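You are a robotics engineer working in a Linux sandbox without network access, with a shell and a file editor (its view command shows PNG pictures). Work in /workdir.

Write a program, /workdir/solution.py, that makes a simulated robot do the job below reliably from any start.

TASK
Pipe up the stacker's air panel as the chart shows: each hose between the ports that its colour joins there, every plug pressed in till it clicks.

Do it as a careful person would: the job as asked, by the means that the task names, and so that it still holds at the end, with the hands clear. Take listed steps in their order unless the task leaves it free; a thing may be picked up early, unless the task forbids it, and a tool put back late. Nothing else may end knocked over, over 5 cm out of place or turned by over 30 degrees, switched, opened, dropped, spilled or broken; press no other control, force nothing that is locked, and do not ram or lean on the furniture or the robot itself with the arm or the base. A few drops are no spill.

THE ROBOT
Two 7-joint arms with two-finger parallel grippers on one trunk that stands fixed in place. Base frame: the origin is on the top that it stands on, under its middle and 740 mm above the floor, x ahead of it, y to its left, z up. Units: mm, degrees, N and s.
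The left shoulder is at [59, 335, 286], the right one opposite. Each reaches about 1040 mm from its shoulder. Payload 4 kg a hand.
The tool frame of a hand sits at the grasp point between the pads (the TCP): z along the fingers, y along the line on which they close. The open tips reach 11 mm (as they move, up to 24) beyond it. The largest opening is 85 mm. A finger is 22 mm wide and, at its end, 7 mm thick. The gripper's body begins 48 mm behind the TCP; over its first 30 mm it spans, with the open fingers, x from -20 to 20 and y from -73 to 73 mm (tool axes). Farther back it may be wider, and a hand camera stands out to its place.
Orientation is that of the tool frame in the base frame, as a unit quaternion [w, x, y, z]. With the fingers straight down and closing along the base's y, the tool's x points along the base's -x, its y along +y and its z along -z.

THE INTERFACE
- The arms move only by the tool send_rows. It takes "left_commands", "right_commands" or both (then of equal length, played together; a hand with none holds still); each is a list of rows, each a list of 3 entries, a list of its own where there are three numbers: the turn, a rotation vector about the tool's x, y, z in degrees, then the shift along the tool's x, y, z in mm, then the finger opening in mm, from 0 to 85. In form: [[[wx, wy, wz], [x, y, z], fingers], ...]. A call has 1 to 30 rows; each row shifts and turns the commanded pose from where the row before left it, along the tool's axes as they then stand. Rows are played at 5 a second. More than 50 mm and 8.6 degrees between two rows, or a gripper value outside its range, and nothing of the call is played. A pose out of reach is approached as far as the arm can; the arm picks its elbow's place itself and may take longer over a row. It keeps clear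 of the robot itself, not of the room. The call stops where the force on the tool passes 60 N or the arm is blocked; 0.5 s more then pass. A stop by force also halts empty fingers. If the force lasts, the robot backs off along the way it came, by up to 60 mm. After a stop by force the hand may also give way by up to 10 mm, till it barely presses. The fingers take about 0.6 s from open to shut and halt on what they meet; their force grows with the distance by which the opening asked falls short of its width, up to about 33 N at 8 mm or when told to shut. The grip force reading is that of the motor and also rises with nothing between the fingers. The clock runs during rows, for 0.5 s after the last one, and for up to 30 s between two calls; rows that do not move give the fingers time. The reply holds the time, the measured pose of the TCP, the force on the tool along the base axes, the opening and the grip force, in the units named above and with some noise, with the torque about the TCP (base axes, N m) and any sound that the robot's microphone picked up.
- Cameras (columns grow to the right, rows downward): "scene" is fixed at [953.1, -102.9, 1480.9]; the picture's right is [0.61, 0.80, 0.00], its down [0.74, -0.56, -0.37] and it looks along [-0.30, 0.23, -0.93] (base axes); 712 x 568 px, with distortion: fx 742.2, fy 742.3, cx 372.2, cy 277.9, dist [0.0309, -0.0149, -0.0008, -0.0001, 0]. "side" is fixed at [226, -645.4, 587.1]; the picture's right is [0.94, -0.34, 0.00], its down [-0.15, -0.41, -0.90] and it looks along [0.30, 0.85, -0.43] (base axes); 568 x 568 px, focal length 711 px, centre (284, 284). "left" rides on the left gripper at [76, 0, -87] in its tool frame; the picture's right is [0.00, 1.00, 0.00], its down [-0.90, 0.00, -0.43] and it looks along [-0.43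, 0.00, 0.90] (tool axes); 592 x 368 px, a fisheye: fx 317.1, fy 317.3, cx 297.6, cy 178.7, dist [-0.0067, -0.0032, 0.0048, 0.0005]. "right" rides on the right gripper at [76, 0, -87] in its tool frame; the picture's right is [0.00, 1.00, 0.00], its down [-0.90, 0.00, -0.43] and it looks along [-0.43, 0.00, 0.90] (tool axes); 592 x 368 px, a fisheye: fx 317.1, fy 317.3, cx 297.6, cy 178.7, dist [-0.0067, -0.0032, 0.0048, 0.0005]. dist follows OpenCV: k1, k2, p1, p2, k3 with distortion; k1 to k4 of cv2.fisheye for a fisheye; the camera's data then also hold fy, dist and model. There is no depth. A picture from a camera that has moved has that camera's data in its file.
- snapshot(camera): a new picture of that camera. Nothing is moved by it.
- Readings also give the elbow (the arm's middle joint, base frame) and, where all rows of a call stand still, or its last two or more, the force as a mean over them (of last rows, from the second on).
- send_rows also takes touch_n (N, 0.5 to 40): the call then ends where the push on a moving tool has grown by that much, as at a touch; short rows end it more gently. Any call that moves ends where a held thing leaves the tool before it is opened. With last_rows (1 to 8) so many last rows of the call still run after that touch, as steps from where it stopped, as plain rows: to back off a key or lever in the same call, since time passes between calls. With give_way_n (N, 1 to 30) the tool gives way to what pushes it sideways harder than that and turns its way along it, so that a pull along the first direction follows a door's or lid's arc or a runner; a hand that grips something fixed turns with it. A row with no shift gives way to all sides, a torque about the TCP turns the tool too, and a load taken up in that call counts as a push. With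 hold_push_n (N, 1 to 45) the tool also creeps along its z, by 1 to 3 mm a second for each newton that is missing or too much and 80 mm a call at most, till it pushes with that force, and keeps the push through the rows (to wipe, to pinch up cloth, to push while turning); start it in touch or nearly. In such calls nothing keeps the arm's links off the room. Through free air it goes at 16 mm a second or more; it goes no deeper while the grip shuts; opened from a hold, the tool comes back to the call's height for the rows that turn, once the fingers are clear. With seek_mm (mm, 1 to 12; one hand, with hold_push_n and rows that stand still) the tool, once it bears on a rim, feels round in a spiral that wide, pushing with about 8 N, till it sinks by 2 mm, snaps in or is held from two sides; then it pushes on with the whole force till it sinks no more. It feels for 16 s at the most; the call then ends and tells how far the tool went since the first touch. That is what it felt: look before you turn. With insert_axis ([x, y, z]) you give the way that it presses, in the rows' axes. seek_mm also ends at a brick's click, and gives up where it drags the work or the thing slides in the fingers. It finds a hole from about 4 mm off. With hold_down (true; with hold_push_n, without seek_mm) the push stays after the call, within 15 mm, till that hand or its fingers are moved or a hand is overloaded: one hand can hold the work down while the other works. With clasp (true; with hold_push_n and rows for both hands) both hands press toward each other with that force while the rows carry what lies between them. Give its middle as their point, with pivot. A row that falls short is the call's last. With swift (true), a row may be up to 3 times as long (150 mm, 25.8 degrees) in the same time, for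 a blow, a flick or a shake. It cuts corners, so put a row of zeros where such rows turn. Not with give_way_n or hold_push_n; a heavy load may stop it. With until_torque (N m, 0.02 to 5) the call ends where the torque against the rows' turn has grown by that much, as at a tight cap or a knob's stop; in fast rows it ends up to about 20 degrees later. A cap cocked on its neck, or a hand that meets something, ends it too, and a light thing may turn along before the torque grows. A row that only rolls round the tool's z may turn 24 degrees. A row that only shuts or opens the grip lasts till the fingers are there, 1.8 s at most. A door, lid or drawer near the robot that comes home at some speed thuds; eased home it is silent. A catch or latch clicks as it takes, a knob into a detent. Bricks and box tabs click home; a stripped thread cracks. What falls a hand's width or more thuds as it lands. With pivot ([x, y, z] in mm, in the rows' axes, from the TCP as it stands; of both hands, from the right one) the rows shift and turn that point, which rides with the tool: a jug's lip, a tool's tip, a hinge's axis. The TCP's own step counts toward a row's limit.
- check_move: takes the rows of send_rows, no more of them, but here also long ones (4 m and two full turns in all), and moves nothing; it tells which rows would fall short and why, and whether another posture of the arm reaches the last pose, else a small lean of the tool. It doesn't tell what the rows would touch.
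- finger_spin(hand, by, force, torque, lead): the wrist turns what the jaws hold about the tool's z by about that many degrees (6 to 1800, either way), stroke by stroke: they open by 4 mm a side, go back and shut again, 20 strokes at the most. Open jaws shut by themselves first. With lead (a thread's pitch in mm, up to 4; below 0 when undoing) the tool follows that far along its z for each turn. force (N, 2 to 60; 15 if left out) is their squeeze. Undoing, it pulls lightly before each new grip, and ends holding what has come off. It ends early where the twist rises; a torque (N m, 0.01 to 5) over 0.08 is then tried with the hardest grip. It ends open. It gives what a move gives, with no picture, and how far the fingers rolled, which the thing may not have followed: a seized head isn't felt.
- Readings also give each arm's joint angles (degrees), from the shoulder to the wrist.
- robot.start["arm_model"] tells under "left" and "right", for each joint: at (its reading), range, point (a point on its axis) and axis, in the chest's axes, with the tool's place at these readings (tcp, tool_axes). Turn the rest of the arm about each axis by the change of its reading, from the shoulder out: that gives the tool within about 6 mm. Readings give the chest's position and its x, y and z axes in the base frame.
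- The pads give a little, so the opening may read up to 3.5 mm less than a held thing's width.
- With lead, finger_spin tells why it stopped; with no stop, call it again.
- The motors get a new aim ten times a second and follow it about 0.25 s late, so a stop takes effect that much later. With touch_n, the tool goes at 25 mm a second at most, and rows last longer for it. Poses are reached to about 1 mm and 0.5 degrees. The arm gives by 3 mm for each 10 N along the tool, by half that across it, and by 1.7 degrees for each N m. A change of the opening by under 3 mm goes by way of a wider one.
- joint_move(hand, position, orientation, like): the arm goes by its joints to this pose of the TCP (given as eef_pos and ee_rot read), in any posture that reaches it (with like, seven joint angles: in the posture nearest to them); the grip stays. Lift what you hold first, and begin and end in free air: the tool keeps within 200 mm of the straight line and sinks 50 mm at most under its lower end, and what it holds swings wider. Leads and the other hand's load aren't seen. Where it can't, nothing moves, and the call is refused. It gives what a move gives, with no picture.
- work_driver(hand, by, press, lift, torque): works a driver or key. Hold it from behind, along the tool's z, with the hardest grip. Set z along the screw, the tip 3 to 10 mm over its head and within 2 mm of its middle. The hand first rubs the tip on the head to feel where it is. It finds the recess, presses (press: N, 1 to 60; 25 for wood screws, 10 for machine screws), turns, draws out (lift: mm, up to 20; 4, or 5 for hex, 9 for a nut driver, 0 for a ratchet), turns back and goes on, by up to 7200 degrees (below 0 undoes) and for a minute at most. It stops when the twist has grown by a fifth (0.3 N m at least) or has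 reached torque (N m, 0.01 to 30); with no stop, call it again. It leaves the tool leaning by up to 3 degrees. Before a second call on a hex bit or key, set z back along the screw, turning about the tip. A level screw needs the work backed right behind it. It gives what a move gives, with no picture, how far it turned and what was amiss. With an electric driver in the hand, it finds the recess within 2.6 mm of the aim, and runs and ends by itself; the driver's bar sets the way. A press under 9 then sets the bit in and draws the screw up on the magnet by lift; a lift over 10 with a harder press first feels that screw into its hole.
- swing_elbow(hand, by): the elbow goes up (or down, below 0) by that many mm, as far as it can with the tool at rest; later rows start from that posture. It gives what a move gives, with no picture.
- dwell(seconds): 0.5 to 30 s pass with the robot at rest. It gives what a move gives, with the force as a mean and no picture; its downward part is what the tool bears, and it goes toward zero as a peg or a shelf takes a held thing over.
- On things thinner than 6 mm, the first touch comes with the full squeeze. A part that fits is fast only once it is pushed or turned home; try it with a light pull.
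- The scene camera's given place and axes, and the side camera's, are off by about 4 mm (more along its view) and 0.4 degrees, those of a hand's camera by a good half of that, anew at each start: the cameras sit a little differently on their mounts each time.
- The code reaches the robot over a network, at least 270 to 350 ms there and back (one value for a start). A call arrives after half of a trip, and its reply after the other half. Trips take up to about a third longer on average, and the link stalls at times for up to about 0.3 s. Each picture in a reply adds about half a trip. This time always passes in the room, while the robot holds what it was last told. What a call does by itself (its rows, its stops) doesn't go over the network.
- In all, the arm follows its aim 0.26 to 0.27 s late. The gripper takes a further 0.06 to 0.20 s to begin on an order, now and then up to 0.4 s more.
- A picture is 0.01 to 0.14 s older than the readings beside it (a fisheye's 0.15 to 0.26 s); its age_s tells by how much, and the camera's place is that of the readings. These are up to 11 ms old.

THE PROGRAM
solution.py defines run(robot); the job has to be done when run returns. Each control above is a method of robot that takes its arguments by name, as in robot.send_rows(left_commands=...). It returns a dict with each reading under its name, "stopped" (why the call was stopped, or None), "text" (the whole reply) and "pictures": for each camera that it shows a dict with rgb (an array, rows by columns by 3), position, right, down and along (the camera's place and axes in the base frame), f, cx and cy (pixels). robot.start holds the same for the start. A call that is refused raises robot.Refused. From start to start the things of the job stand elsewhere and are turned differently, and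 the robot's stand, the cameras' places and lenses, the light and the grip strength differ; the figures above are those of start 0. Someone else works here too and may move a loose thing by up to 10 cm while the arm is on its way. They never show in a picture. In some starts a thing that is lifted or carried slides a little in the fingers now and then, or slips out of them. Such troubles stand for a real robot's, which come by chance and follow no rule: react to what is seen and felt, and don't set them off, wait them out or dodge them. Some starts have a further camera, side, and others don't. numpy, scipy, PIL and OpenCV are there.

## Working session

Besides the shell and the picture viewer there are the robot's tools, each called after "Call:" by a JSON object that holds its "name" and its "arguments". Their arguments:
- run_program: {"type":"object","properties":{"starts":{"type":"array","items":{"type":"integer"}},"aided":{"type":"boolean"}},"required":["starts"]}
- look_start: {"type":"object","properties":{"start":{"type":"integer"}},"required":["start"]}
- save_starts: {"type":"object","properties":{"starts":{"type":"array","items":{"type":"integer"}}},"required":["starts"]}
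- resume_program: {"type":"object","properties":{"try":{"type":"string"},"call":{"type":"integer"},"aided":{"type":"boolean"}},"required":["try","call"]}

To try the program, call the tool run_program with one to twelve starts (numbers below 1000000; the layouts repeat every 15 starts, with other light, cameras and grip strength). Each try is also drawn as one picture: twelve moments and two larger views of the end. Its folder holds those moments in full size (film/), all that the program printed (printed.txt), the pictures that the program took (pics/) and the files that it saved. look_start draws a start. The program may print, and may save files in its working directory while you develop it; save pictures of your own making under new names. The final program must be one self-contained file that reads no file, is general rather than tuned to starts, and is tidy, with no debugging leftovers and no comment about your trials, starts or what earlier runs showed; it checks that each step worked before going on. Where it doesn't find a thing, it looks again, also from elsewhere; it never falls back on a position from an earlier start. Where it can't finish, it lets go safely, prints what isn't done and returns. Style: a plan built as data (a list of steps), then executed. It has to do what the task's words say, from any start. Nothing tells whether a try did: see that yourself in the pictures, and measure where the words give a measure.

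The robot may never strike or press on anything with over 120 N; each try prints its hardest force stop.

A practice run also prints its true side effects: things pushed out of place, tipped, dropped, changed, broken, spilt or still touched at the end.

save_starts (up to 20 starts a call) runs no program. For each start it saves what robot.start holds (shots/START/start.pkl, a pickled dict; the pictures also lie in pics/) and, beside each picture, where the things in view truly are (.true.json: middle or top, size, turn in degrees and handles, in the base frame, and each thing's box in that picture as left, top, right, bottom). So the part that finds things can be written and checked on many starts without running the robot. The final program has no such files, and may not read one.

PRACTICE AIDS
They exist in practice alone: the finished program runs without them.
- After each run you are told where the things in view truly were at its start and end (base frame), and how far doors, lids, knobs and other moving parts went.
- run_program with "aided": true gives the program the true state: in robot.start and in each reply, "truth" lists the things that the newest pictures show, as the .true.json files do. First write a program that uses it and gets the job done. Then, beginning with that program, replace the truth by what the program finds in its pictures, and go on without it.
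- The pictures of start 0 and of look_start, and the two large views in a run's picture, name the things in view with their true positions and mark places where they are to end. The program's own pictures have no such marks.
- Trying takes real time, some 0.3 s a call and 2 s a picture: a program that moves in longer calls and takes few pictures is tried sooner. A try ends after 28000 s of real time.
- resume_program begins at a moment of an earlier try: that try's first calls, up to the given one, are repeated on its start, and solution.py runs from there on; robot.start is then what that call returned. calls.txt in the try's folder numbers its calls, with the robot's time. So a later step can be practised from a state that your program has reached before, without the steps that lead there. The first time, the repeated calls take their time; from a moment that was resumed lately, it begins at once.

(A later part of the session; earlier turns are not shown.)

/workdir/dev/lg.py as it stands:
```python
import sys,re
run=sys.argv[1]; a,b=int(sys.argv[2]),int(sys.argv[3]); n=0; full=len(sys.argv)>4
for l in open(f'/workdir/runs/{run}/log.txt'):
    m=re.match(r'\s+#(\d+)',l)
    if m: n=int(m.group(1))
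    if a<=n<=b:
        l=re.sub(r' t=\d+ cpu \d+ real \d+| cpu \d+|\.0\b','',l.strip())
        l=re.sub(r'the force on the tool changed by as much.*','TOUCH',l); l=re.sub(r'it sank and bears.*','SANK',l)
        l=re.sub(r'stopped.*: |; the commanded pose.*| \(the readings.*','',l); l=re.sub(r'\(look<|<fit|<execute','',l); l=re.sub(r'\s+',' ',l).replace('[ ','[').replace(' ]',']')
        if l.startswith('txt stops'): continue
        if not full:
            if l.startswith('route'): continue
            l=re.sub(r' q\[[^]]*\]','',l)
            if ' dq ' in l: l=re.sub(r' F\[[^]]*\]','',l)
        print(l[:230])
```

```bash
cd /workdir/dev; for a in "023_start212 62 90" "023_start233 202 211" "023_start248 168 177" "023_start214 255 263"; do python3 lg.py $a f | grep -v '^miss\|^in-hand\|^txt\|look\|refresh\|route' | cut -c1-170; echo; done
```

```text
== fit yellow 2
#64 l dq 0 p[376.5 284.5 375.4] q[66 -3 31 102 -152 -83 58] F[0.5 0.4 0.2] w31.4
#65 l dq 0 p[127.7 131.9 82.3] q[46 57 -43 107 -155 -81 2] F[0.2 -0.5 -0.8] w31.4
first_plug None
staging yellow left cost 40.4 tilt 35 plug [-313.7 155.8 8.] x-from -5 grip [18.6 0. -13.5] back 0 top [0. 0. 378.] -> [-373.8 125.8 8.] dir 60
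!! fit the yellow hose: no free way for the left arm
== fit yellow 2
first_plug None
staging yellow right cost 40.4 tilt 35 plug [-313.6 155.9 7.9] x-from -5 grip [18.6 0. -13.5] back 0 top [0. 0. 378.8] -> [-283.7 65.9 8.] dir 15
#69 l dq 1 p[421. 281.1 205.9] q[-24 43 -56 88 -154 -90 -14] F[0. -0.5 -0.1] w31.4
#70 l dq 2 p[306.3 682.1 400.1] q[-92 27 -65 69 -155 -98 -27] F[0.5 0.1 0.6] w31.4
#71 r dq 2 p[593.7 -53.7 273.2] q[23 35 9 68 -26 71 75] F[0.3 0.4 0.1] w85.2
#72 r dq 1 p[300.6 370.5 210.2] q[45 53 -20 65 -38 47 54] F[-1. -0.8 0.5] w85.2
#74 r dq 1 p[247. 326.9 243.8] q[52 41 -21 72 -16 46 81] F[0. -0.4 0.4] w85.2
#76 r dq 1 p[246.9 418.7 209.4] q[44 55 -43 71 2 24 77] F[-0.9 -0.2 -0.1] w85.2
survey [289.4 539. 0.] 90.04798391211762 [0.8 -0.8 -1.5 0. 0.1 0.1] [9, 9, 6, 5, 4, 6]
#78 r rows 1 p[247. 418.6 209.6] q[44 55 -43 71 2 24 77] F[0. 0.2 0.] w32.2
#79 r dq 1 p[225.4 329.8 468.4] q[38 32 -48 62 -2 53 68] F[-0.6 0.8 -0.1] w32.2
#80 r dq 2 p[236.7 222. 169.9] q[39 45 -57 91 52 51 -8] F[0.6 0.6 1.1] w32.2
#81 r dq 1 p[131.5 206.9 95.6] q[38 61 -71 120 112 51 -87] F[0.2 -1.1 -0.2] w32.2
#83 r rows 6 touch=12 p[132. 211. 49.8] q[40 67 -68 120 121 53 -91] F[0.4 0.4 0.4] w32.2
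#84 r rows 6 touch=6 p[133.4 212.6 26.] q[40 71 -66 120 126 55 -94] F[-0.3 -0.3 0.3] w32.2
#85 r rows 1 p[133. 212.7 26.2] q[41 71 -66 121 126 55 -94] F[0.1 -0.1 0.6] w15.8
#86 r rows 30 p[134.5 211.5 381.7] q[27 40 -98 92 63 67 -44] F[-1. 0.8 0.2] w15.8
#87 r rows 2 p[134.6 212.4 406.1] q[27 39 -99 89 61 70 -42] F[-0.8 0.2 -0.3] w15.8
!! fit the yellow hose: the right arm can't get there
#88 r rows 1 p[134.7 211.9 406.1] q[27 39 -99 89 61 69 -42] F[0.1 0.1 -0.3] w15.8
#89 r dq 3 p[23.9 181.5 405.2] q[28 40 -95 84 29 64 19] F[0.3 0.3 0.2] w15.8
#90 r rows 30 p[131.8 214.1 72.] q[28 67 -67 102 54 30 26] F[-0.3 -0.5 -0.7] w15.8

#202 r rows 1 p[497.6 255.5 146.2] q[72 56 46 62 -48 56 17] F[-0.1 -0. -0.1] w32.6
#203 r dq 2 p[482.2 117.8 129.5] q[66 48 28 72 -11 58 -19] F[-0.5 -0.2 -0.5] w32.6
#204 r dq 1 p[420.6 113.9 95.8] q[50 42 -22 107 84 41 -120] F[0.4 -0.2 -0.1] w32.6
#206 r rows 6 touch=12 p[425.5 115.2 48.8] q[51 48 -19 108 94 39 -130] F[-0.2 0. 0.] w32.6
#207 r rows 6 touch=6 p[424.5 115. 27.5] q[52 50 -19 108 98 39 -135] F[0.2 -0.6 -0.3] w32.6
#208 r rows 1 p[424.3 114.8 27.4] q[52 50 -18 108 98 40 -136] F[-0.1 -0.1 0.2] w15.6
#209 r rows 27 p[425. 117.5 408.7] q[40 22 -37 76 46 70 -68] F[-0.2 -0.3 -0.8] w15.6
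!! fit the green hose: the right arm can't get there
#210 r rows 1 p[425. 117.5 408.4] q[40 22 -37 76 46 70 -68] F[-0.1 -0. -0.3] w15.6
#211 r dq 4 p[530.8 203.4 345.8] q[31 43 -54 62 61 66 -52] F[0. -0.1 -0.3] w15.6

#168 r rows 1 p[505. 227.9 296.4] q[25 55 -68 51 49 72 112] F[-0.2 0.1 -0.2] w32.3
#169 r dq 6 p[416.1 415.6 364.9] q[25 60 -67 82 -22 -18 79] F[0.1 -0.7 -0.3] w32.3
#170 r dq 3 p[440.5 121.9 94.8] q[25 63 -67 102 -79 -76 66] F[0.1 -0.6 -0.1] w32.3
#172 r rows 6 touch=12 p[430. 119. 48.1] q[27 68 -64 105 -73 -75 60] F[0.2 1. 0.2] w32.3
#173 r rows 6 touch=6 p[427.6 116.4 26.6] q[28 69 -62 106 -71 -74 57] F[-0.3 -0.5 -0.6] w32.3
#174 r rows 1 p[427.9 116.7 26.6] q[28 69 -62 106 -71 -74 58] F[0.2 -0. 0.3] w15.5
#175 r rows 26 p[423.8 118.3 403.7] q[24 40 -84 75 -105 -93 99] F[-0.1 0. -0.7] w15.5
!! fit the green hose: the right arm can't get there
#176 r rows 1 p[424. 118. 403.8] q[24 40 -84 75 -105 -93 99] F[-0.2 -0. -0.5] w15.5
#177 r dq 0 p[533.6 207.4 345.2] q[27 54 -80 60 -97 -81 124] F[-0.2 -0.8 -0.4] w15.5

first_plug green right cost 18.6 tilt 35 plug [-274. 38.7 9.1] x-from -13 -> OUT from 150 bend 102 top 267 58deg
#256 r dq 4 p[457.9 308.5 462.4] q[67 28 31 86 76 -40 6] F[-0.1 0.4 0.4] w32.3
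#257 r dq 11 p[392. 124. 85.5] q[83 40 28 115 -16 -2 -17] F[-0.3 0.1 0.] w32.3
#259 r rows 6 touch=12 p[413.7 137.1 44.6] q[77 46 23 112 -16 -6 -17] F[0.4 1. 0.9] w32.3
#260 r rows 6 touch=6 p[424.5 144.2 27.4] q[76 49 23 110 -16 -8 -18] F[0.2 0.1 -0.5] w32.3
#261 r rows 1 p[425. 144.1 27.7] q[76 50 23 110 -16 -8 -18] F[-0.2 -0.5 0.8] w15.9
#262 r rows 19 p[435.9 150. 288.7] q[62 42 22 50 -14 87 -13] F[0.7 0.5 0.7] w15.9
!! fit the green hose: the right arm can't get there
#263 r rows 1 p[435.9 150.1 288.8] q[62 42 22 50 -14 86 -13] F[-0.1 0. -0.5] w15.9
```

```bash
cd /workdir/dev; ls; wc -l src/*.py; cat ed2.py; cat build.sh
```

```text
a.txt
b.txt
black_eps.pkl
build.sh
cam.py
e1.py
e16a.py
e16b.py
e16c.py
e16d.py
e16e.py
e16f.py
e16g.py
e17a.py
e17b.py
e17c.py
e17d.py
e17e.py
e18.py
e19.py
e2.py
e20.py
e21.py
e22.py
e3.py
e4.py
e5.py
e6.py
ed1.py
ed2.py
ep.py
ev.pkl
fake.py
g1.py
g2.py
g3.py
g4.py
h1.pkl
h1.py
h2.py
h3.pkl
h3.py
h4.py
h5.py
ins.py
lg.py
lib.py
log.py
m1.png
m2.png
m3.png
mont.py
names.py
o1.txt
o11.txt
o14.txt
o2.txt
o5.txt
o8.txt
ops.py
p.prof
p1.py
p2.py
pu.py
r2.py
rod.py
s1.py
s2.py
s3.py
s4.pkl
s4.py
s5.py
s6.py
s7.py
s8.py
s9.py
sh.py
src
src_007
src_009
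src_012
src_013
src_014
src_015
src_016
src_017
src_017b
src_018
src_022
src_023
src_pre13
t1.py
t10.py
t11.py
t12.py
t13.py
t14.py
t15.py
t16.py
t17.py
t18.py
t19.py
t2.py
t20.py
t21.py
t22.py
t23.py
t24.py
t3.py
t30.py
t31.py
t32.py
t33.py
t34.py
t35.py
t36.py
t37.py
t38.py
t39.py
t4.py
t40.py
t41.py
t42.py
t5.py
t50.py
t51.py
t52.py
t53.py
t54.py
t55.py
t56.py
t57.py
t6.py
t60.py
t61.py
t62.py
t63.py
t64.py
t65.py
t66.py
t67.py
t7.py
t70.py
t71.py
t72.py
t8.py
t80.py
t81.py
t82.py
t83.py
t84.py
t9.py
t90.py
t91.py
t92.py
t93.py
t94.py
t95.py
tab.py
tr.py
tr1.py
tr2.pkl
tr2.py
tr3.py
tr4.py
v1.py
v2.py
v3.py
v4.py
v5.py
v6.py
wrap1.py
x0.py
x1.py
x2.py
    45 src/00_head.py
    43 src/05_things.py
   145 src/10_geom.py
   143 src/20_arm.py
   306 src/30_room.py
   153 src/40_view.py
   128 src/45_panel.py
    89 src/48_outline.py
   154 src/50_plugs.py
    94 src/55_seek.py
    74 src/57_trace.py
   104 src/60_rig.py
   227 src/65_route.py
   668 src/70_plan.py
   294 src/75_watch.py
   390 src/80_job.py
  3057 total
def R(f,a,b):
    f='/workdir/dev/src/'+f+'.py'; t=open(f).read(); assert t.count(a)==1,(f,a,t.count(a)); open(f,'w').write(t.replace(a,b))
#!/bin/bash
cd /workdir/dev
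if [ "$1" = final ]; then cat src/*.py > ../solution.py; else cat src/*.py log.py $1 > ../solution.py; fi
python3 -m py_compile ../solution.py && wc -l ../solution.py; date
```

```bash
cd /workdir/dev; cat src/75_watch.py
```

```text
# ---------------------------------------------------------------- looking about

class Scout:
    """Keeps the room up to date with the cameras, using one hand at a time."""

    def __init__(self, rig, room, pilot):
        self.rig, self.room, self.pilot = rig, room, pilot
        self.survey = Survey(room, rig.mounts)
        self.hand, self.surveyed = "left", set()
        self.views = []          # the hands' latest pictures
        self.readings = None     # the robot's, at the newest of these
        self.scene_panel = None  # where the scene camera puts the panel

    def look(self):
        """What the hand's camera shows from where it is."""
        if self.readings is not self.rig.now or self.views[-1].mount is not self.rig.mounts[self.hand]:
            self.views, self.readings = self.views[-7:] + [self.rig.look(self.hand)], self.rig.now
        return self.views[-1]

    def look_at(self, target, *sides, **rate):
        self.pilot.aim(self.hand, target, *sides, **rate)
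        return self.look()

    def look_anew(self, target, distances, elevations, old):
        """Looks at a place from close by, past whatever could hide it, and from another side than in these pictures."""
        sights = [view.pose.p - target for view in old if view.shows(target) and norm(view.pose.p - target) < 400]

        def rate(tools):
            eyes = tools.points([HAND_EYE])[:, 0] - target
            lines = target + unit(eyes)[:, None] * np.arange(24, 130, 12)[:, None]
            hidden = (12 * shortfall(self.room.bench_gap(lines - 10 * UP).min(-1).clip(0), 5)
                      + 2 * self.room.cloud().cost(lines, 2, 8).clip(0, 4)
                      + 12 * unit(eyes)[:, 2] * (min(elevations) < 45))
            return norm(eyes) / 30 + hidden + sum(25 * shortfall(angle_between(eyes, sight), 70) for sight in sights)

        return self.look_at(target, distances, elevations, rate=rate)

    def scene(self):
        """A picture of the scene camera, which is set right by where the panel has been found to be."""
        view = self.rig.look("scene")
        if self.scene_panel is not None:
            view.mount.correction = view.given.inverse() * self.room.panel * self.scene_panel.inverse() * view.given
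        return view

    def use(self, hand):
        """Goes on with this hand, the other one out of its way."""
        if hand != self.hand:
            self.pilot.park(self.hand)
            self.hand = hand
        if hand not in self.surveyed:
            self.survey_ports()

    # ---- the panel and the chart

    def find_panel(self):
        """With the scene camera; failing that, also with the hands' cameras while the arms stand elsewhere."""
        room = self.room
        room.panel = self.scene_panel = find_panel(self.rig.look("scene"))
        for hand, aside in itertools.product(HANDS, (0, -220, 220)):
            if room.panel is None:
                shifts = np.array([[-40, aside, 60], [-120, aside, 90], [0, aside, 0]])
                with contextlib.suppress(Unreachable):
                    self.pilot.stand_at(hand, self.rig.home[hand].shifted(shifts))
                self.scene_panel = find_panel(self.rig.look("scene"))
                room.panel = self.scene_panel or find_panel(self.rig.look(hand))
        if room.panel is None:
            raise Setback("the panel isn't in view")
        room.claim(room.panel.points([(x, y, 0) for x in PANEL_BLOCKS[0, :2] for y in PANEL_BLOCKS[0, 2:4]]))
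        self.hand = min(HANDS, key=lambda hand: norm(self.rig.arms[hand].shoulder - room.panel.p))
        self.pilot.park(other_hand(self.hand))

    @staticmethod
    def unlike(views):
        """A cost for tool poses that are turned like those of these pictures."""
        return lambda tools: sum(8 * shortfall(norm(turn_of(view.tool.R.T @ tools.R)), 130) for view in views)

    def read_chart(self):
        """Finds the chart and learns from it which ports each colour joins."""
        room, colours = self.room, {}
        for attempt in range(6):
            target = room.panel.points([0, 350, 130]) if room.chart is None else room.chart.points([0, 70, 125])
            front = bearing(-room.panel.R[:, 1]) + np.array([-30, 0, 30])
            view = self.look_at(target, [360 + 25 * attempt], [45, 55], front, rate=self.unlike(self.views))
            chart = find_chart(view, norm(view.pose.p - target))
            if chart is not None:
                room.chart = chart
                colours.update(read_chart(view, chart))
            for colour, hose in room.hoses.items():
                hose.ports = [port for port in colours if colours[port] == colour]
            if all(len(hose.ports) == 2 for hose in room.hoses.values()):
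                room.claim(room.chart.points([[-CHART_HALF_WIDTH, 0, 0], [CHART_HALF_WIDTH, 0, 0]]))
                return
        raise Setback("the chart can't be read")

    def survey_ports(self):
        """Looks at the ports from several sides, to learn the panel's pose and how the hand's camera sits."""
        taken, count = [], 0
        for attempt in range(7):
            shift, distance = [(0, 270), (-70, 210), (70, 210)][attempt % 3]
            with contextlib.suppress(Unreachable):
                taken.append(self.look_at(self.room.panel.points(PANEL_MIDDLE + [shift, 0, 0]),
                                          distance + np.array([0, 60, 120]),
                                          [55, 70, 85], range(0, 360, 45), rate=self.unlike(taken)))
                count += self.survey.add(taken[-1], 7 if count else 14) >= 2
            if count >= 3:
                break
        if not count:
            raise Setback("the ports can't be made out")
        self.surveyed.add(self.hand)

    def gaping(self, view, plug):
        """Whether a picture shows the open mouth of the port in which this plug should sit."""
        mouth = self.room.port(plug.port)
        sight = view.pose.p - mouth
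        return (view.shows(mouth + 9 * heading(np.arange(0, 360, 60))).all() and norm(sight) < 400
                and 0.3 < unit(sight)[2] < 0.87 and find_mouth(view, mouth, 2.0) is not None
                and view.sample(view.layer(plug.colour), plug.at(np.arange(-9, 4))).mean() < 0.4)

    @staticmethod
    def sitting(view, plug):
        """Whether a picture shows this plug in its port."""
        return plug_match(view, plug.colour, plug.at(np.array([-1.0, 1.0])), np.array([-UP, -UP])).max() >= 0.22

    def check_ports(self):
        """Looks till each seated plug has been seen in its port, and notes those that are out or may be unlatched."""
        doubted, gone, views = [plug for hose in self.room.hoses.values() for plug in hose.seated], [], []
        pops, self.rig.pops = self.rig.pops, 0
        for attempt in range(8):
            if not doubted:
                break
            near = [plug.middle for plug in doubted if norm(plug.middle - doubted[attempt % len(doubted)].middle) < 210]
            with contextlib.suppress(Unreachable):
                views.append(view := self.look_anew(np.mean(near, 0), [270, 320, 370], [38, 50], views))
                gone += [plug for plug in doubted if self.gaping(view, plug)]
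                doubted = [plug for plug in doubted if plug not in gone and not self.sitting(view, plug)]
        lost = gone + doubted
        for hose in self.room.hoses.values():
            for plug in hose.seated:
                plug.tugged |= pops > len(lost) or any(other in lost for other in hose.seated)
            hose.plugs = [plug for plug in hose.plugs if plug not in lost]

    # ---- the hoses

    def find_hoses(self):
        """Notes where the hoses lie, with a look from above at those that lie close together."""
        room, scene, seen = self.room, self.scene(), []
        self.note_hoses(scene)
        for hose in room.hoses.values():
            curve = hose.curve()
            if len(curve) and room.cloud(hose.colour).cost(curve, HOSE_RADIUS, 15) > 0:
                if all(norm(curve.mean(0) - place) > 110 for place in seen):
                    seen.append(curve.mean(0))
                    with contextlib.suppress(Unreachable):
                        self.look_anew(seen[-1], [300, 340], [72, 86], ())
        if seen:
            self.note_hoses(scene)

    def note_hoses(self, scene):
        """Takes the hoses to lie where this picture and the hand's latest ones show them."""
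        room = self.room
        for colour, hose in room.hoses.items():
            spotted = spot_lying(scene, colour, room.may_hold_plug, 4)
            for view in self.views:
                spotted += [settle([view], plug, room)
                            for plug in spot_lying(view, colour, room.may_hold_plug) if plug.match > 0.35]
            support = {plug: plug.match
                       + 0.5 * sum(other.match ** 2 for other in spotted if norm(other.middle - plug.middle) < 14)
                       + 0.3 * bool(plug.views) for plug in spotted if plug.match > 0.42}
            hose.plugs = apart(sorted(support, key=support.get, reverse=True))[:2]
            self.trace_lying(hose, self.views + [scene])

    def trace_lying(self, hose, views):
        """Notes how a hose runs over the bench, and what lies on it."""
        trace_hose(views, hose)
        hose.under = crossings(views, hose,
                               [other for other in self.room.hoses.values() if other is not hose and not other.seated])
        self.room.claim(hose.beads()[:, :3])

    def refresh(self, hose, dismissed=()):
        """Brings a hose's loose plugs up to date with what the hand sees, and returns those that it sees."""
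        view, room = self.look(), self.room
        if any(view in plug.views for plug in hose.loose):
            return [plug for plug in hose.loose if view in plug.views]

        def allowed(points):
            free = [norm(points - plug.middle) > 18 for plug in [*hose.seated, *dismissed]]
            near = [norm(points - plug.middle) < 0.8 * HOSE_LENGTH for plug in hose.seated]
            return np.all([room.may_hold_plug(points), points[..., 2] > -25, *free, *near], 0)

        fresh, known = spot(view, hose.colour, room, allowed), []
        for plug, anchor in itertools.product(fresh, hose.seated):
            plug.match *= 1 - 0.35 * ramp(norm(plug.middle - anchor.middle), 110, 200)
        for plug in hose.loose:
            if view.shows(plug.at(np.array([-10, 10]))).all() and norm(plug.middle - view.pose.p) < 420:
                plug = follow_up(view, plug, fresh, room) or replace(plug, match=0.6 * plug.match)
            known.append(plug)
        seen = distinct([plug for plug in known + fresh if view in plug.views and plug.match > 0.36], view)
        plugs = sorted(seen + [plug for plug in known if view not in plug.views and plug.match > 0.3],
                       key=lambda plug: -plug.match)
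        if hose.seated and len(self.views) > 1 and not any(map(certain, plugs[:1])):
            sought = seek(self.views[-5:], hose.seated[0], allowed)
            if sought and (certain(sought) or sought.match > max([0.5] + [plug.match - 0.15 for plug in plugs])):
                plugs.insert(0, sought)
        hose.plugs = apart(hose.seated + plugs)[:2]
        return [plug for plug in hose.loose if view in plug.views]

    def leads(self, hose):
        """The places at which to seek a hose's loose plugs, the likeliest first."""
        room = self.room
        if hose.seated:
            anchor = hose.seated[0].middle
            for first in (0, 45):
                yield from [anchor] * 4 + list(anchor + 130 * heading(np.arange(first, 360, 90)) - 20 * UP)
            return
        for _ in range(2):
            plugs = apart(distinct(spot_lying(scene := self.scene(), hose.colour, room.may_hold_plug, 4), scene), 120)
            yield from (plug.middle for plug in plugs[:2] if plug.match > 0.4)
            yield room.panel.points(PANEL_MIDDLE)
            self.pilot.park(self.hand)
        x, y = grid([-330, 270, -30, -520, 440], [-50, 170, 350])
        places = room.panel.points(np.stack([x, y, 0 * x + SLEEVE_RADIUS], -1))
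        yield from places[room.may_hold_plug(places) & (room.outside(places) < 150)]

    def locate(self, hose):
        """Looks till one of a hose's loose plugs is known for certain, and the other one if it is near.

        A plug that hangs from an arch may be half hidden from all sides; then its clearest sighting has to do.
        """
        leads, sightings, dismissed, looked, close_looks, looked_round = self.leads(hose), [], [], [], 0, False
        for _ in range(24):
            sightings += (seen := self.refresh(hose, dismissed))
            sure = [plug for plug in seen if certain(plug)]
            if sure and (len(hose.seated + sure) == 2 or close_looks >= 2
                         or close_looks and all(p.flat for p in hose.loose)):
                if len(hose.plugs) == 1 and not looked_round:
                    looked_round = True
                    with contextlib.suppress(Unreachable):
                        self.look_anew(sure[0].at(-70), [370, 430], [60, 80], ())
                    continue
                return self.follow(hose)
            if close_looks >= 4:
                dismissed, hose.plugs, close_looks = dismissed[-2:] + hose.loose, hose.seated, 0
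            looked = looked[-3:] + [self.look()]
            if hose.loose:
                plug, close_looks = hose.loose[0], close_looks + 1
                target = np.mean([p.middle for p in hose.loose if norm(p.middle - plug.middle) < 130], 0)
                sides = [170, 220, 280], [55, 75] if plug.lying else [30, 42, 55]
            else:
                target, sides = next(leads, None), ([280, 340], [32, 44, 56] if hose.seated else [60, 80])
                if target is None:
                    break
            with contextlib.suppress(Unreachable):
                self.look_anew(target, *sides, looked)
        likely = [plug for plug in sightings for anchor in hose.seated if plug.match > GUESSED
                  and norm((plug.middle - anchor.middle)[:2]) > 30
                  and plug.middle[2] - self.room.ground(plug.middle) < 35]
        if not likely:
            raise Stuck(f"no loose {hose.colour} plug can be made out")
        hose.plugs = hose.seated + [max(likely, key=lambda plug: plug.match)]
        self.follow(hose)

    def follow(self, hose):
        """Traces a hose whose plugs are known, with more looks at one that is plugged in and doesn't stand as usual."""
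        scene = self.scene()
        if not hose.seated:
            return self.trace_lying(hose, self.views[-4:] + [scene])
        trace_hose(self.views[-4:] + [scene], hose)
        if hose.loose[0].axis[2] > -0.8 or norm(hose.curve() - usual_curve(*hose.plugs)).max() > 30:
            for _ in range(2):
                with contextlib.suppress(Unreachable):
                    self.look_anew(hose.curve().mean(0), [340, 400], [40, 60, 80], self.views[-3:])
                trace_hose(self.views[-5:] + [scene], hose)

    def partner(self, colour, held, level):
        """The other plug of a hose that is held here, if the hand sees it nearby at about this height; else None."""
        def allowed(points):
            return (np.abs(norm((points - held)[..., :2]) - 95) < 65) & (np.abs(points[..., 2] - level) < 65)

        view = self.look()
        return (next((plug for plug in spot(view, colour, self.room, allowed) if plug.match > 0.45), None)
                or spot_upright(view, colour, held * [1, 1, 0] + level * UP))

    def hanging(self, colour, held):
        """That plug once it has stopped swinging in the air, or None."""
        plug = None
        for look, wait in enumerate((3, 1, 1, 2, 2)):
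            self.rig.call("dwell", seconds=wait)
            before, plug = plug, self.partner(colour, held, held[2] - 115)
            still = plug and before and abs(wrap(bearing(plug.middle - held) - bearing(before.middle - held))) < 12
            if look and (still or plug is before):
                break
        return plug
```

```bash
cd /workdir/dev; cat src/80_job.py
```

```text
# ---------------------------------------------------------------- the job

PATIENCE = 3000.0  # the time after which no step is tried again


class Job:
    """Fits the hoses with the hand that the scout uses."""

    def __init__(self, robot):
        self.rig, self.room = Rig(robot), Room()
        self.pilot = Pilot(self.rig, self.room)
        self.planner = Planner(self.rig, self.room, self.pilot)
        self.scout = Scout(self.rig, self.room, self.pilot)
        self.tried = None  # the handling under way, as it was planned
        self.work = None   # the same while the fingers are at the plug, with the grip as it was found to be
        self.misses = dict.fromkeys(COLOURS, 0)  # how often in a row the fingers didn't get a plug

    @property
    def hand(self):
        return self.scout.hand

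    @property
    def overdue(self):
        return self.rig.now["time"] > PATIENCE

    @property
    def holding(self):
        if self.work is None or self.rig.opening[self.hand] > 0:
            return False
        return (13.5 if self.work.port else 1.5) < self.rig.width(self.hand) < 17.5

    @property
    def held(self):
        """The frame of the plug in the fingers."""
        return self.rig.pose(self.hand) * self.work.grip.inverse()

    def take(self, option):
        """Closes the fingers on a plug, after a last look at it from close by."""
        rig, hand, hose = self.rig, option.hand, self.room.hoses[option.plug.colour]
        self.tried = option
        self.misses[hose.colour] += 1
        self.scout.use(hand)
        if abs(rig.width(hand) - OPENING) > 3:
            rig.stay(hand, opening=OPENING)
        self.pilot.take_stock(hand)
        self.pilot.travel(hand, *option.stands)
        tool = option.start * option.grip
        away = rig.pose(hand).p - tool.p
        if norm(away) > 100 and rig.move(hand, tool.shifted(75 * unit(away)), mm=10, touch_n=8):
            raise Setback(f"the hand met something on its way to the {hose.colour} plug")
        plug = option.plug if option.plug.port else self.last_look(hose, option.plug)
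        if option.back > ROOT_LENGTH:
            trace_hose(self.scout.views[-6:], hose)
        straight = hose.straightened(plug, option.back)
        if norm(straight.at(-option.back) - option.start.points([0, 0, -option.back])) > 25:
            raise Setback(f"the {hose.colour} hose isn't where it was")
        place = Pose(straight.middle, frame(straight.axis, option.start.R[:, 0]))
        if option.back and option.start.points([0, 0, -option.back])[2] < 20:
            place = place.shifted(((option.start * option.grip).p - (place * option.grip).p) * UP)
        self.work = replace(option, plug=plug, start=place)
        self.reach_in(place * option.grip, self.planner.openings(self.work))
        rig.stay(hand, opening=0)
        if not self.holding:
            raise Setback(f"the fingers closed to {rig.width(hand):.0f} mm, not on the {hose.colour} plug")
        self.misses[hose.colour] = 0
        inside, flat = rig.pose(hand).inverse() * place, np.array([1, 0, 1])
        self.work.grip = Pose(inside.p * flat, frame(inside.R[:, 2] * flat, inside.R[:, 0] * flat)).inverse()

    def last_look(self, hose, expected):
        """The plug as it is seen now; one that hangs from an arch may be hidden, as long as it isn't seen elsewhere."""
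        seen = self.scout.refresh(hose)
        plug = min(seen, key=lambda plug: norm(plug.middle - expected.middle), default=None)
        if plug and angle_between(plug.axis, expected.axis) < 16:
            measured = len(plug.views) > 1 or plug.flat
            if norm(plug.middle - expected.middle) < (14 if measured else 6):
                return plug if measured else expected
        if hose.seated and not any(plug.match > CLEAR_MATCH for plug in seen):
            hose.plugs = hose.seated + [expected]
            return expected
        raise Setback(f"the {hose.colour} plug isn't where it was")

    def reach_in(self, tool, openings):
        """Brings the fingers round a plug, with each opening in turn, and at last shoves a close neighbour aside."""
        rig, hand = self.rig, self.hand
        near = tool.shifted(22 * unit(rig.pose(hand).p - tool.p))

        def short():
            return norm(rig.pose(hand).p - tool.p)

        for opening in openings:
            if not rig.move(hand, near, mm=8, opening=opening, touch_n=12):
                rig.move(hand, tool, mm=4, touch_n=6 if opening == OPENING else 10)
            if short() < 4.3:
                return
        if short() < 18 and self.work.plug.lying:
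            rig.stay(hand, opening=OPENING + 4)
            rig.move(hand, tool, mm=3, touch_n=6)
        if short() >= 4.3:
            raise Setback(f"the fingers met something on their way to the {self.work.plug.colour} plug")

    def carry(self, *frames, **options):
        """Takes the held plug straight through these frames."""
        stopped = self.rig.move(self.hand, *(pose * self.work.grip for pose in frames), **options)
        if stopped or not self.holding:
            raise Setback(f"carrying the {self.work.plug.colour} plug failed: {stopped or 'it left the fingers'}")

    def fly(self):
        """Takes the held plug, with the whole hose hanging from it, to high over where it is to end."""
        self.pilot.take_stock(self.hand, self.work.plug.colour)
        self.pilot.travel(self.hand, *self.planner.over(self.work),
                          functools.partial(self.planner.load_cost, self.work))
        if not self.holding:
            raise Setback(f"the {self.work.plug.colour} plug left the fingers")

    def turn_for(self, other, above, reluctance, unease=0):
        """Flies a held first plug to a better way of seating it, if its partner's place calls for one; tells so."""
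        work = self.work
        if other is not None:
            work.bend = wrap(bearing(other.middle - self.held.p) - bearing(self.held.R[:, 0]))
        port, end = work.port, work.end
        if not self.planner.turn_to_land(work, reluctance, unease):
            return False
        self.carry(above, mm=12)
        try:
            self.fly()
        except Unreachable:
            work.port, work.end = port, end
            self.fly()
        return True

    def line_up(self):
        """Brings a first plug to just over its port, turned so that the other plug comes down on free ground."""
        work, colour = self.work, self.work.plug.colour
        self.fly()
        for _ in range(3):
            hanging = self.scout.hanging(colour, self.held.p)
            if not self.turn_for(hanging, self.held, 0.4):
                break
        doubtful = not hanging and self.planner.tangles[colour] < 2
        if doubtful and self.rig.weigh(self.hand) > 1.35 * HOSE_WEIGHT:
            self.planner.tangles[colour] += 1
            raise Setback(f"something hangs on the {colour} hose")
        for attempt in range(3):
            above = self.held
            self.carry(work.end.shifted(HOVER * UP), mm=12)
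            landed = self.scout.partner(colour, self.held.p, 45)
            if doubtful and not landed:
                self.planner.tangles[colour] += 1
                self.carry(above, mm=12)
                raise Setback(f"the other end of the {colour} hose doesn't hang free")
            perched = landed and (landed.middle[2] > 39 or angle_between(landed.axis, -UP) > 28)
            if not landed or not self.turn_for(landed, above, 6 if attempt < 2 else BLOCKED, 14 * perched):
                break

    def push_home(self, aim, seek):
        """Presses the held plug in at this frame, harder and harder; tells whether it clicked."""
        rig, hand, work, snaps = self.rig, self.hand, self.work, self.rig.snaps

        def height():
            return self.held.p[2] - aim.p[2]

        def hopeful():
            return rig.snaps == snaps and self.holding and norm((self.held.p - aim.p)[:2]) < 10.5

        def press():
            for push in (16, 22, 28):
                if hopeful() and height() > -5:
                    on_rim = height() > (NIPPLE_LENGTH - 3.5 if push == 16 else 5)
                    rig.press(hand, push, seek if on_rim else None)
            rig.press(hand, 2)

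        rig.move(hand, aim.shifted((NIPPLE_LENGTH + 4) * UP) * work.grip, mm=4, touch_n=8)
        rig.move(hand, aim.shifted(3 * UP) * work.grip, mm=2, touch_n=5)
        press()
        if hopeful() and -5 < height() < 5 and norm((self.held.p - aim.p)[:2]) < 5:
            self.grip_higher()
            press()
        return rig.snaps > snaps

    def grip_higher(self):
        """Takes a new hold farther up a plug that is nearly home, as the pads may be resting on the port."""
        rig, hand, work = self.rig, self.hand, self.work
        rig.stay(hand, opening=NARROW_OPENING)
        rig.move(hand, work.end.shifted(7 * UP) * work.grip, mm=3, touch_n=8)
        rig.stay(hand, opening=0)
        work.grip = work.end.shifted(2 * UP).inverse() * rig.pose(hand)

    def press_in(self):
        """Seats the plug that is held just over its port, and lets go of it."""
        work, hose = self.work, self.room.hoses[self.work.plug.colour]
        for seek, nearer in ((5, 0), (6, 5), (9, 0)):
            clicked = self.push_home(work.end.shifted(nearer * work.end.R[:, 0]), seek)
            if clicked or not self.holding:
                break
            self.carry(self.held.shifted(NIPPLE_LENGTH * UP), work.end.shifted(HOVER * UP), mm=3)
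        else:
            raise Setback(f"the {hose.colour} plug didn't click into {work.port}")
        plug = self.room.seated(hose.colour, work.port)
        if hose.seated:
            hose.plugs = [plug] + hose.seated
        else:
            hose.plugs = self.planner.hanging(plug, bearing(work.end.R[:, 0]) + work.bend).plugs
        hose.path = None
        self.let_go(OPENING)
        if not clicked or self.scout.gaping(self.scout.look(), plug):
            plug.port, plug.match = None, GUESSED
            raise Setback(f"the {hose.colour} plug isn't in {work.port}")

    def set_down(self, end):
        """Lowers the held plug to this frame, or till it rests on something, and lets go of it."""
        self.rig.move(self.hand, end * self.work.grip, mm=4, touch_n=5)
        hose, plug = self.room.hoses[self.work.plug.colour], self.work.plug
        if hose.seated:
            hose.plugs, hose.path = hose.seated + [Plug(hose.colour, end.p, end.R[:, 2], GUESSED)], None
        elif end is not self.work.start:
            lying = Pose(end.p * [1, 1, 0] + SLEEVE_RADIUS * UP, frame(end.R[:, 2] * [1, 1, 0], UP))
            hose.plugs, hose.path = Hose.laid(hose.colour, lying, int(self.work.bend > 0)).plugs, None
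            self.planner.staged[hose.colour].append(end.p)
        self.let_go(WIDE_OPENING if plug.lying and not hose.seated else OPENING)

    def let_go(self, opening):
        self.work = self.tried = None
        self.scout.views = []
        self.rig.stay(self.hand, opening=opening)
        self.pilot.back_off(self.hand)

    def shift(self, move):
        self.take(move)
        if move.bend is None:
            self.carry(*move.way, mm=10, touch_n=9)
        else:
            self.carry(*move.way, mm=12)
            self.fly()
            self.carry(move.end.shifted(14 * UP), mm=12)
        self.set_down(move.end)

    def prepare(self, hose, plan, remedy):
        """Finds a hose's loose plugs and a good way to seat one, first moving it as the remedy says if need be."""
        for attempt in range(4):
            self.scout.locate(hose)
            option = plan(hose, fussy=attempt < 2)
            promising = option is not None and self.misses[hose.colour] % 4 < 2
            cramped = promising and hose.seated and attempt < 2 and option.cost > RISKY_COST
            if attempt == 3 or promising and not cramped:
                break
            move = remedy(hose)
            if move is None or cramped and move.cost > option.cost / 3:
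                option = option or plan(hose, fussy=False)
                break
            self.shift(move)
        if option is None:
            raise Stuck(f"no {hose.colour} plug can be taken as it lies")
        return option

    def seat_first(self, hose):
        self.take(self.prepare(hose, self.planner.first_plug, self.planner.staging))
        self.carry(*self.work.way, mm=15)
        self.line_up()
        self.press_in()

    def seat_second(self, hose):
        self.take(self.prepare(hose, self.planner.second_plug, self.planner.shifting))
        self.carry(self.work.start.shifted(15 * UP), mm=8)
        self.planner.snags[hose.colour] += 1
        self.carry(*self.work.way, mm=10, touch_n=9)
        self.planner.snags[hose.colour] = 0
        self.press_in()
        trace_hose([self.scout.look(), self.scout.scene()], hose)

    def press_again(self, hose, plug):
        option = self.planner.pressing(hose, plug)
        if option is None:
            raise Stuck(f"the plug in {plug.port} may be unlatched, and can't be reached")
        self.take(option)
        for push in (16, 22, 2):
            self.rig.press(self.hand, push)
        plug.tugged = False
        self.let_go(OPENING)

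    def stand_aside(self, hose):
        """Sees to it that the loose plug of a hose that is to wait stands out of the way."""
        self.scout.locate(hose)
        move = self.planner.shifting(hose) if self.planner.badly_placed(hose) else None
        if move is not None:
            self.shift(move)
            self.scout.locate(hose)

    def fit(self, colour, plugs=2):
        """Goes on with a hose till so many of its plugs are seated."""
        hose = self.room.hoses[colour]
        if self.rig.pops:
            self.scout.check_ports()
        if plugs == 2:
            self.planner.pauses.pop(colour, None)
        if not hose.seated:
            self.seat_first(hose)
        if len(hose.seated) < 2:
            (self.seat_second if plugs == 2 else self.stand_aside)(hose)
        for plug in hose.seated:
            if plug.tugged and plugs == 2:
                self.press_again(hose, plug)

    def put_back(self):
        """Takes a held second plug back the way it came."""
        work = self.work
        passed = work.way[:np.argmin([norm(pose.p - self.held.p) for pose in [work.start, *work.way]])]
        if passed:
            self.carry(*passed[::-1], work.start.shifted(HOVER * UP), mm=12)
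        self.set_down(work.start)

    def lay_down(self):
        """Lays a hose that is held by one plug on a free part of the bench."""
        work, hose = self.work, self.room.hoses[self.work.plug.colour]
        if norm(self.held.p - work.start.p) < 30:
            return self.set_down(work.start)
        self.rig.move(self.hand, self.rig.pose(self.hand).shifted(max(0, LIFT + 45 - self.held.p[2]) * UP), mm=15)
        self.pilot.take_stock(carried=hose.colour)
        places = self.planner.places(work.plug, hose, int(work.bend > 0))
        for end, _ in self.planner.put_downs(*places, self.hand, work.grip, 30)[::3]:
            work.end, work.port = end, None
            with contextlib.suppress(Unreachable):
                self.fly()
                self.carry(end.shifted(14 * UP), mm=12)
                return self.set_down(end)

    def recover(self):
        """Frees the hand after a setback, and no longer trusts what was known of the hose's loose plugs."""
        if self.tried is None:
            return
        hose, grip = self.room.hoses[self.tried.plug.colour], self.tried.grip
        self.planner.shunned += [self.tried.start * grip] + ([self.work.end * grip] if self.holding else [])
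        self.tried = None
        if self.holding and not self.work.plug.port:
            with contextlib.suppress(Setback):
                self.put_back() if hose.seated else self.lay_down()
        if self.holding and not hose.seated:
            tool = self.rig.pose(self.hand)
            self.rig.move(self.hand, tool.shifted(-tool.p[2] * UP), mm=5, touch_n=4)
        hose.plugs = hose.seated + [Plug(hose.colour, plug.middle, plug.axis, GUESSED) for plug in hose.loose]
        if self.work is not None:
            self.let_go(OPENING)

    def clear_hands(self):
        self.pilot.park(self.hand)


@dataclass
class Step:
    what: str
    action: object
    arguments: tuple = ()
    tries: int = 3


def execute(job, plan):
    """Does the steps in turn, each again after a setback; returns those that stay undone."""
    undone = []
    for step in plan:
        for attempt in itertools.count(1):
            try:
                step.action(*step.arguments)
                break
            except Setback as setback:
                print(f"{step.what}: {setback}")
                with contextlib.suppress(Setback):
                    job.recover()
                if attempt == step.tries or isinstance(setback, Stuck) or job.overdue:
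                    undone.append(step.what)
                    break
    return undone


def run(robot):
    job = Job(robot)
    scout, hoses = job.scout, job.room.hoses
    for step in [Step("find the panel", scout.find_panel), Step("read the chart", scout.read_chart),
                 Step("survey the ports", scout.survey_ports), Step("find the hoses", scout.find_hoses)]:
        if execute(job, [step]):
            print(f"Not done: no hose is fitted, as the robot couldn't {step.what}.")
            return
    turns = job.planner.order()
    for _ in range(4):
        execute(job, [Step(f"fit the {colour} hose", job.fit, (colour, plugs), tries=10) for colour, plugs in turns]
                + [Step("check the ports", scout.check_ports)])
        turns = [(colour, 2) for colour, hose in hoses.items() if not hose.fitted]
        if not turns or job.overdue:
            break
    undone = [f"fit the {colour} hose" for colour, _ in turns]
    undone += execute(job, [Step("clear the hands", job.clear_hands)])
    print("Not done: " + "; ".join(undone) if undone else "All hoses are in.")
```

```bash
cd /workdir/dev; grep -n "def rough_holds" -A48 src/70_plan.py; grep -n "def grip_pose" -A22 src/70_plan.py; grep -n "ROOT_RADIUS\|ROOT_LENGTH" src/*.py; grep -n "def find_chart" -A32 src/45_panel.py
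```

```text
138:    def rough_holds(self, plug, hose):
139-        """Ways to take a plug or its hose only to move it: frames, grips, how far behind it, and costs by hand."""
140-        found = []
141-        for back in BACKS[:2] if hose.traced is None else BACKS:
142-            straight = hose.straightened(plug, back)
143-            height = straight.at(-back)[2] - self.room.ground(straight.at(-back))
144-            low = straight.lying and height < 14
145-            tilt, side, roll = grid([-60, -45, -30, -15, 15, 35, 55], [1, -1], [-12, 0, 12] if low else ROLLS[::2])
146-            depth = np.clip(height - 1, 2, 10) if back else grip_depth(plug)
147-            starts, grips = straight.frames(roll), grip_pose(tilt, np.full(len(tilt), depth), side, back)
148-            costs = self.rate(starts * grips, Cloud(hose.beads(plug, back)), [self.pilot.cloud]).sum(0)
149-            costs += (np.abs(wrap(roll)) / (4 if low else 40) * straight.lying
150-                      + 0.5 * (side < 0) + 4 * (back > 0) + back / 20)
151-            found.append((starts, grips, np.full(len(tilt), back), costs + 20 * ramp(plug.match, 0.65, 0.4)))
152-        starts, grips, backs, costs = zip(*found)
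153-        return Pose.joined(starts), Pose.joined(grips), np.concatenate(backs), np.concatenate(costs, 1)
154-
155-    def openings(self, work):
156-        """The openings with which to try reaching for a plug in turn: a narrow one fits between close neighbours."""
157-        pads, hose = hand_spheres(OPENING)[:PADS], self.room.hoses[work.plug.colour]
158-        others = Cloud(self.room.cloud(hose.colour).beads, hose.beads(work.plug, work.back))
159-        crowded = others.cost((work.start * work.grip).points(pads[:, :3]), pads[:, 3], 3) > 1.5
160-        return [NARROW_OPENING] if crowded else [OPENING, NARROW_OPENING]
161-
162-    def hanging(self, seated, azimuth):
163-        """The hose as it stands when one plug is seated and the arch points this way."""
164-        place = seated.middle * [1, 1, 0] + ARCH_SPAN * heading(azimuth)
165-        place = place + (self.room.ground(place) + SLEEVE_HALF + NIPPLE_LENGTH) * UP
166-        return Hose(seated.colour, [seated, Plug(seated.colour, place, -UP, GUESSED)])
167-
168-    def landing_costs(self, port):
169-        """By compass angle from a first plug in this port: the risk that the other lands on or behind something."""
170-        azimuth, off, span = grid(ROLLS, [-6, 0, 6], ARCH_SPAN + np.array([-9, 0, 9]))
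171-        places = self.room.port(port) * [1, 1, 0] + span[:, None] * heading(azimuth + off) + 31 * UP
172-        gaps = np.minimum(self.room.bench_gap(places) / 14, self.room.far_gap(places) / 35 + 0.34) - SLEEVE_RADIUS / 14
173-        behind = self.room.panel.local(places)[:, 1] > PORTS["UP"][1] + 15
174-        return (20 * shortfall(gaps.clip(0), 1) + 8 * behind).reshape(len(ROLLS), -1).mean(1)
175-
176-    def sweep_cost(self, points):
177-        """The cost of what a hose that hangs through these points comes near, other than the bench and the panel."""
178-        return (2 * shortfall(self.room.far_gap(points).min(-1).clip(-30) - 10, 50)
179-                + 2 * self.pilot.cloud.cost(points, 12, 35).clip(0, 3))
180-
181-    @staticmethod
182-    def drape_cost(work, tools):
183-        """The cost of tool poses in which the hose that hangs from the fingers would fall over the hand."""
184-        frames = tools * work.grip.inverse()
185-        in_tool = (hang(frames, work.bend)[..., 3:, :] - tools.p[..., None, :]) @ tools.R
186-        draped = ramp((in_tool @ HAND_HULL[:, :3].T + HAND_HULL[:, 3]).max(-1).min(-1), 10, -25)
20:def grip_pose(tilt, depth, side=1, back=0.0):
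21-    """The tool in a plug's frame; side 1 has the camera at the nipple's end.
22-
23-    The pads' tips go this deep past the axis and stay 4 mm short of the port, or that much farther back.
24-    """
25-    t = np.radians(np.asarray(tilt, float))[..., None]
26-    z, along = np.cos(t) * [-1, 0, 0] + np.sin(t) * UP, np.sin(t) * [1, 0, 0] + np.cos(t) * UP
27-    place = np.where(t < 0, -2.0, SLEEVE_HALF - 4 - 22 * np.cos(t)).clip(-9) - np.asarray(back)[..., None]
28-    corner = np.multiply.outer(depth, [-1, 0, 0]) + place * UP
29-    return Pose(corner + np.where(t < 0, -11, 11) * along - 23.5 * z, frame(z, np.asarray(side)[..., None] * along))
30-
31-
32-def grip_depth(plug):
33-    return 7.0 if plug.lying else 9.5
34-
35-
36-def cheapest(costs, most):
37-    """The indices of the lowest costs that aren't blocked, lowest first."""
38-    order = np.argsort(costs, None)[:most]
39-    return zip(*np.unravel_index(order[costs.ravel()[order] < BLOCKED], costs.shape))
40-
41-
42-def strain(swing, twist, side):
src/05_things.py:28:ROOT_LENGTH = SLEEVE_HALF + FERRULE_LENGTH
src/20_arm.py:41:    ROOT_RADIUS = 52.0  # of the upper arm next to the shoulder, where it is cranked to one side
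src/30_room.py:23:        return self.at(-ROOT_LENGTH)
src/30_room.py:134:        if back < ROOT_LENGTH or len(curve) < HOSE_POINTS:
src/30_room.py:136:        i = round((back - ROOT_LENGTH) / HOSE_LENGTH * HOSE_POINTS)
src/30_room.py:151:                kept &= ROOT_LENGTH + np.arange(len(curve)) * HOSE_LENGTH / HOSE_POINTS > 60 + back
src/55_seek.py:52:    middles = middles[np.argsort(-view.sample(hose_ends(view, colour), middles + ROOT_LENGTH * UP)
src/55_seek.py:76:    middles = ends[:, None] + (ROOT_LENGTH - 1) * axes
src/65_route.py:33:            hard = np.minimum(hard, 8 + 3 * (self.room.chart_gap(root).min(-1) - arm.ROOT_RADIUS))
src/80_job.py:52:        if option.back > ROOT_LENGTH:
40:def find_chart(view, distance):
41-    """The chart's pose from the pattern of its amber dots, or None."""
42-    pixels = peaks(view.layer("brass"), 6.0 * view.f[0] / distance, 0.15, 45)
43-    pose, count = match_pattern(chart_dots()[:, 0], view, pixels, 7.0)
44-    return pose if count >= 7 else None
45-
46-
47-def read_chart(view, chart):
48-    """{port: colour} for the dots in plain view, from the colour of the line that leaves each."""
49-    radius, angle = grid(np.arange(11, 19, 2), np.arange(0, 360, 6))
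50-    colours = {}
51-    for name, ring in zip(CHART_DOTS, chart_dots(radius[:, None] * heading(angle)[:, :2])):
52-        points = chart.points(ring)
53-        strength = {c: np.sort(view.sample(view.layer(c), points))[-10:].mean() for c in COLOURS}
54-        strength["black"] = min(strength["black"], 0.4)  # a dot's name is black too
55-        colour = max(strength, key=strength.get)
56-        if strength[colour] > 0.3 and view.shows(points).all():
57-            colours[name] = colour
58-    return colours
59-
60-
61-def find_mouth(view, guess, reach):
62-    """The pixel of a port's bore, as a pale or dark disc in a brass ring near the guess, or None."""
63-    step = 0.4
64-    offsets = np.arange(-reach - 8, reach + 8.01, step)
65-    points = guess + np.stack(np.meshgrid(offsets, offsets, [0.0]), -1)[:, :, 0]
66-    rgb = view.sample(view.rgb, points)
67-    brass = (rgb[..., :2].mean(-1) - rgb[..., 2]) / (rgb.max(-1) + 0.15)
68-    y, x = np.mgrid[-20:21, -20:21] * step
69-    radius, sector = np.hypot(x, y), np.floor(np.arctan2(y, x) / (np.pi / 4)) % 8
70-
71-    def mean_over(mask):
72-        return cv2.matchTemplate(brass, (mask / mask.sum()).astype(np.float32), cv2.TM_CCORR)
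```

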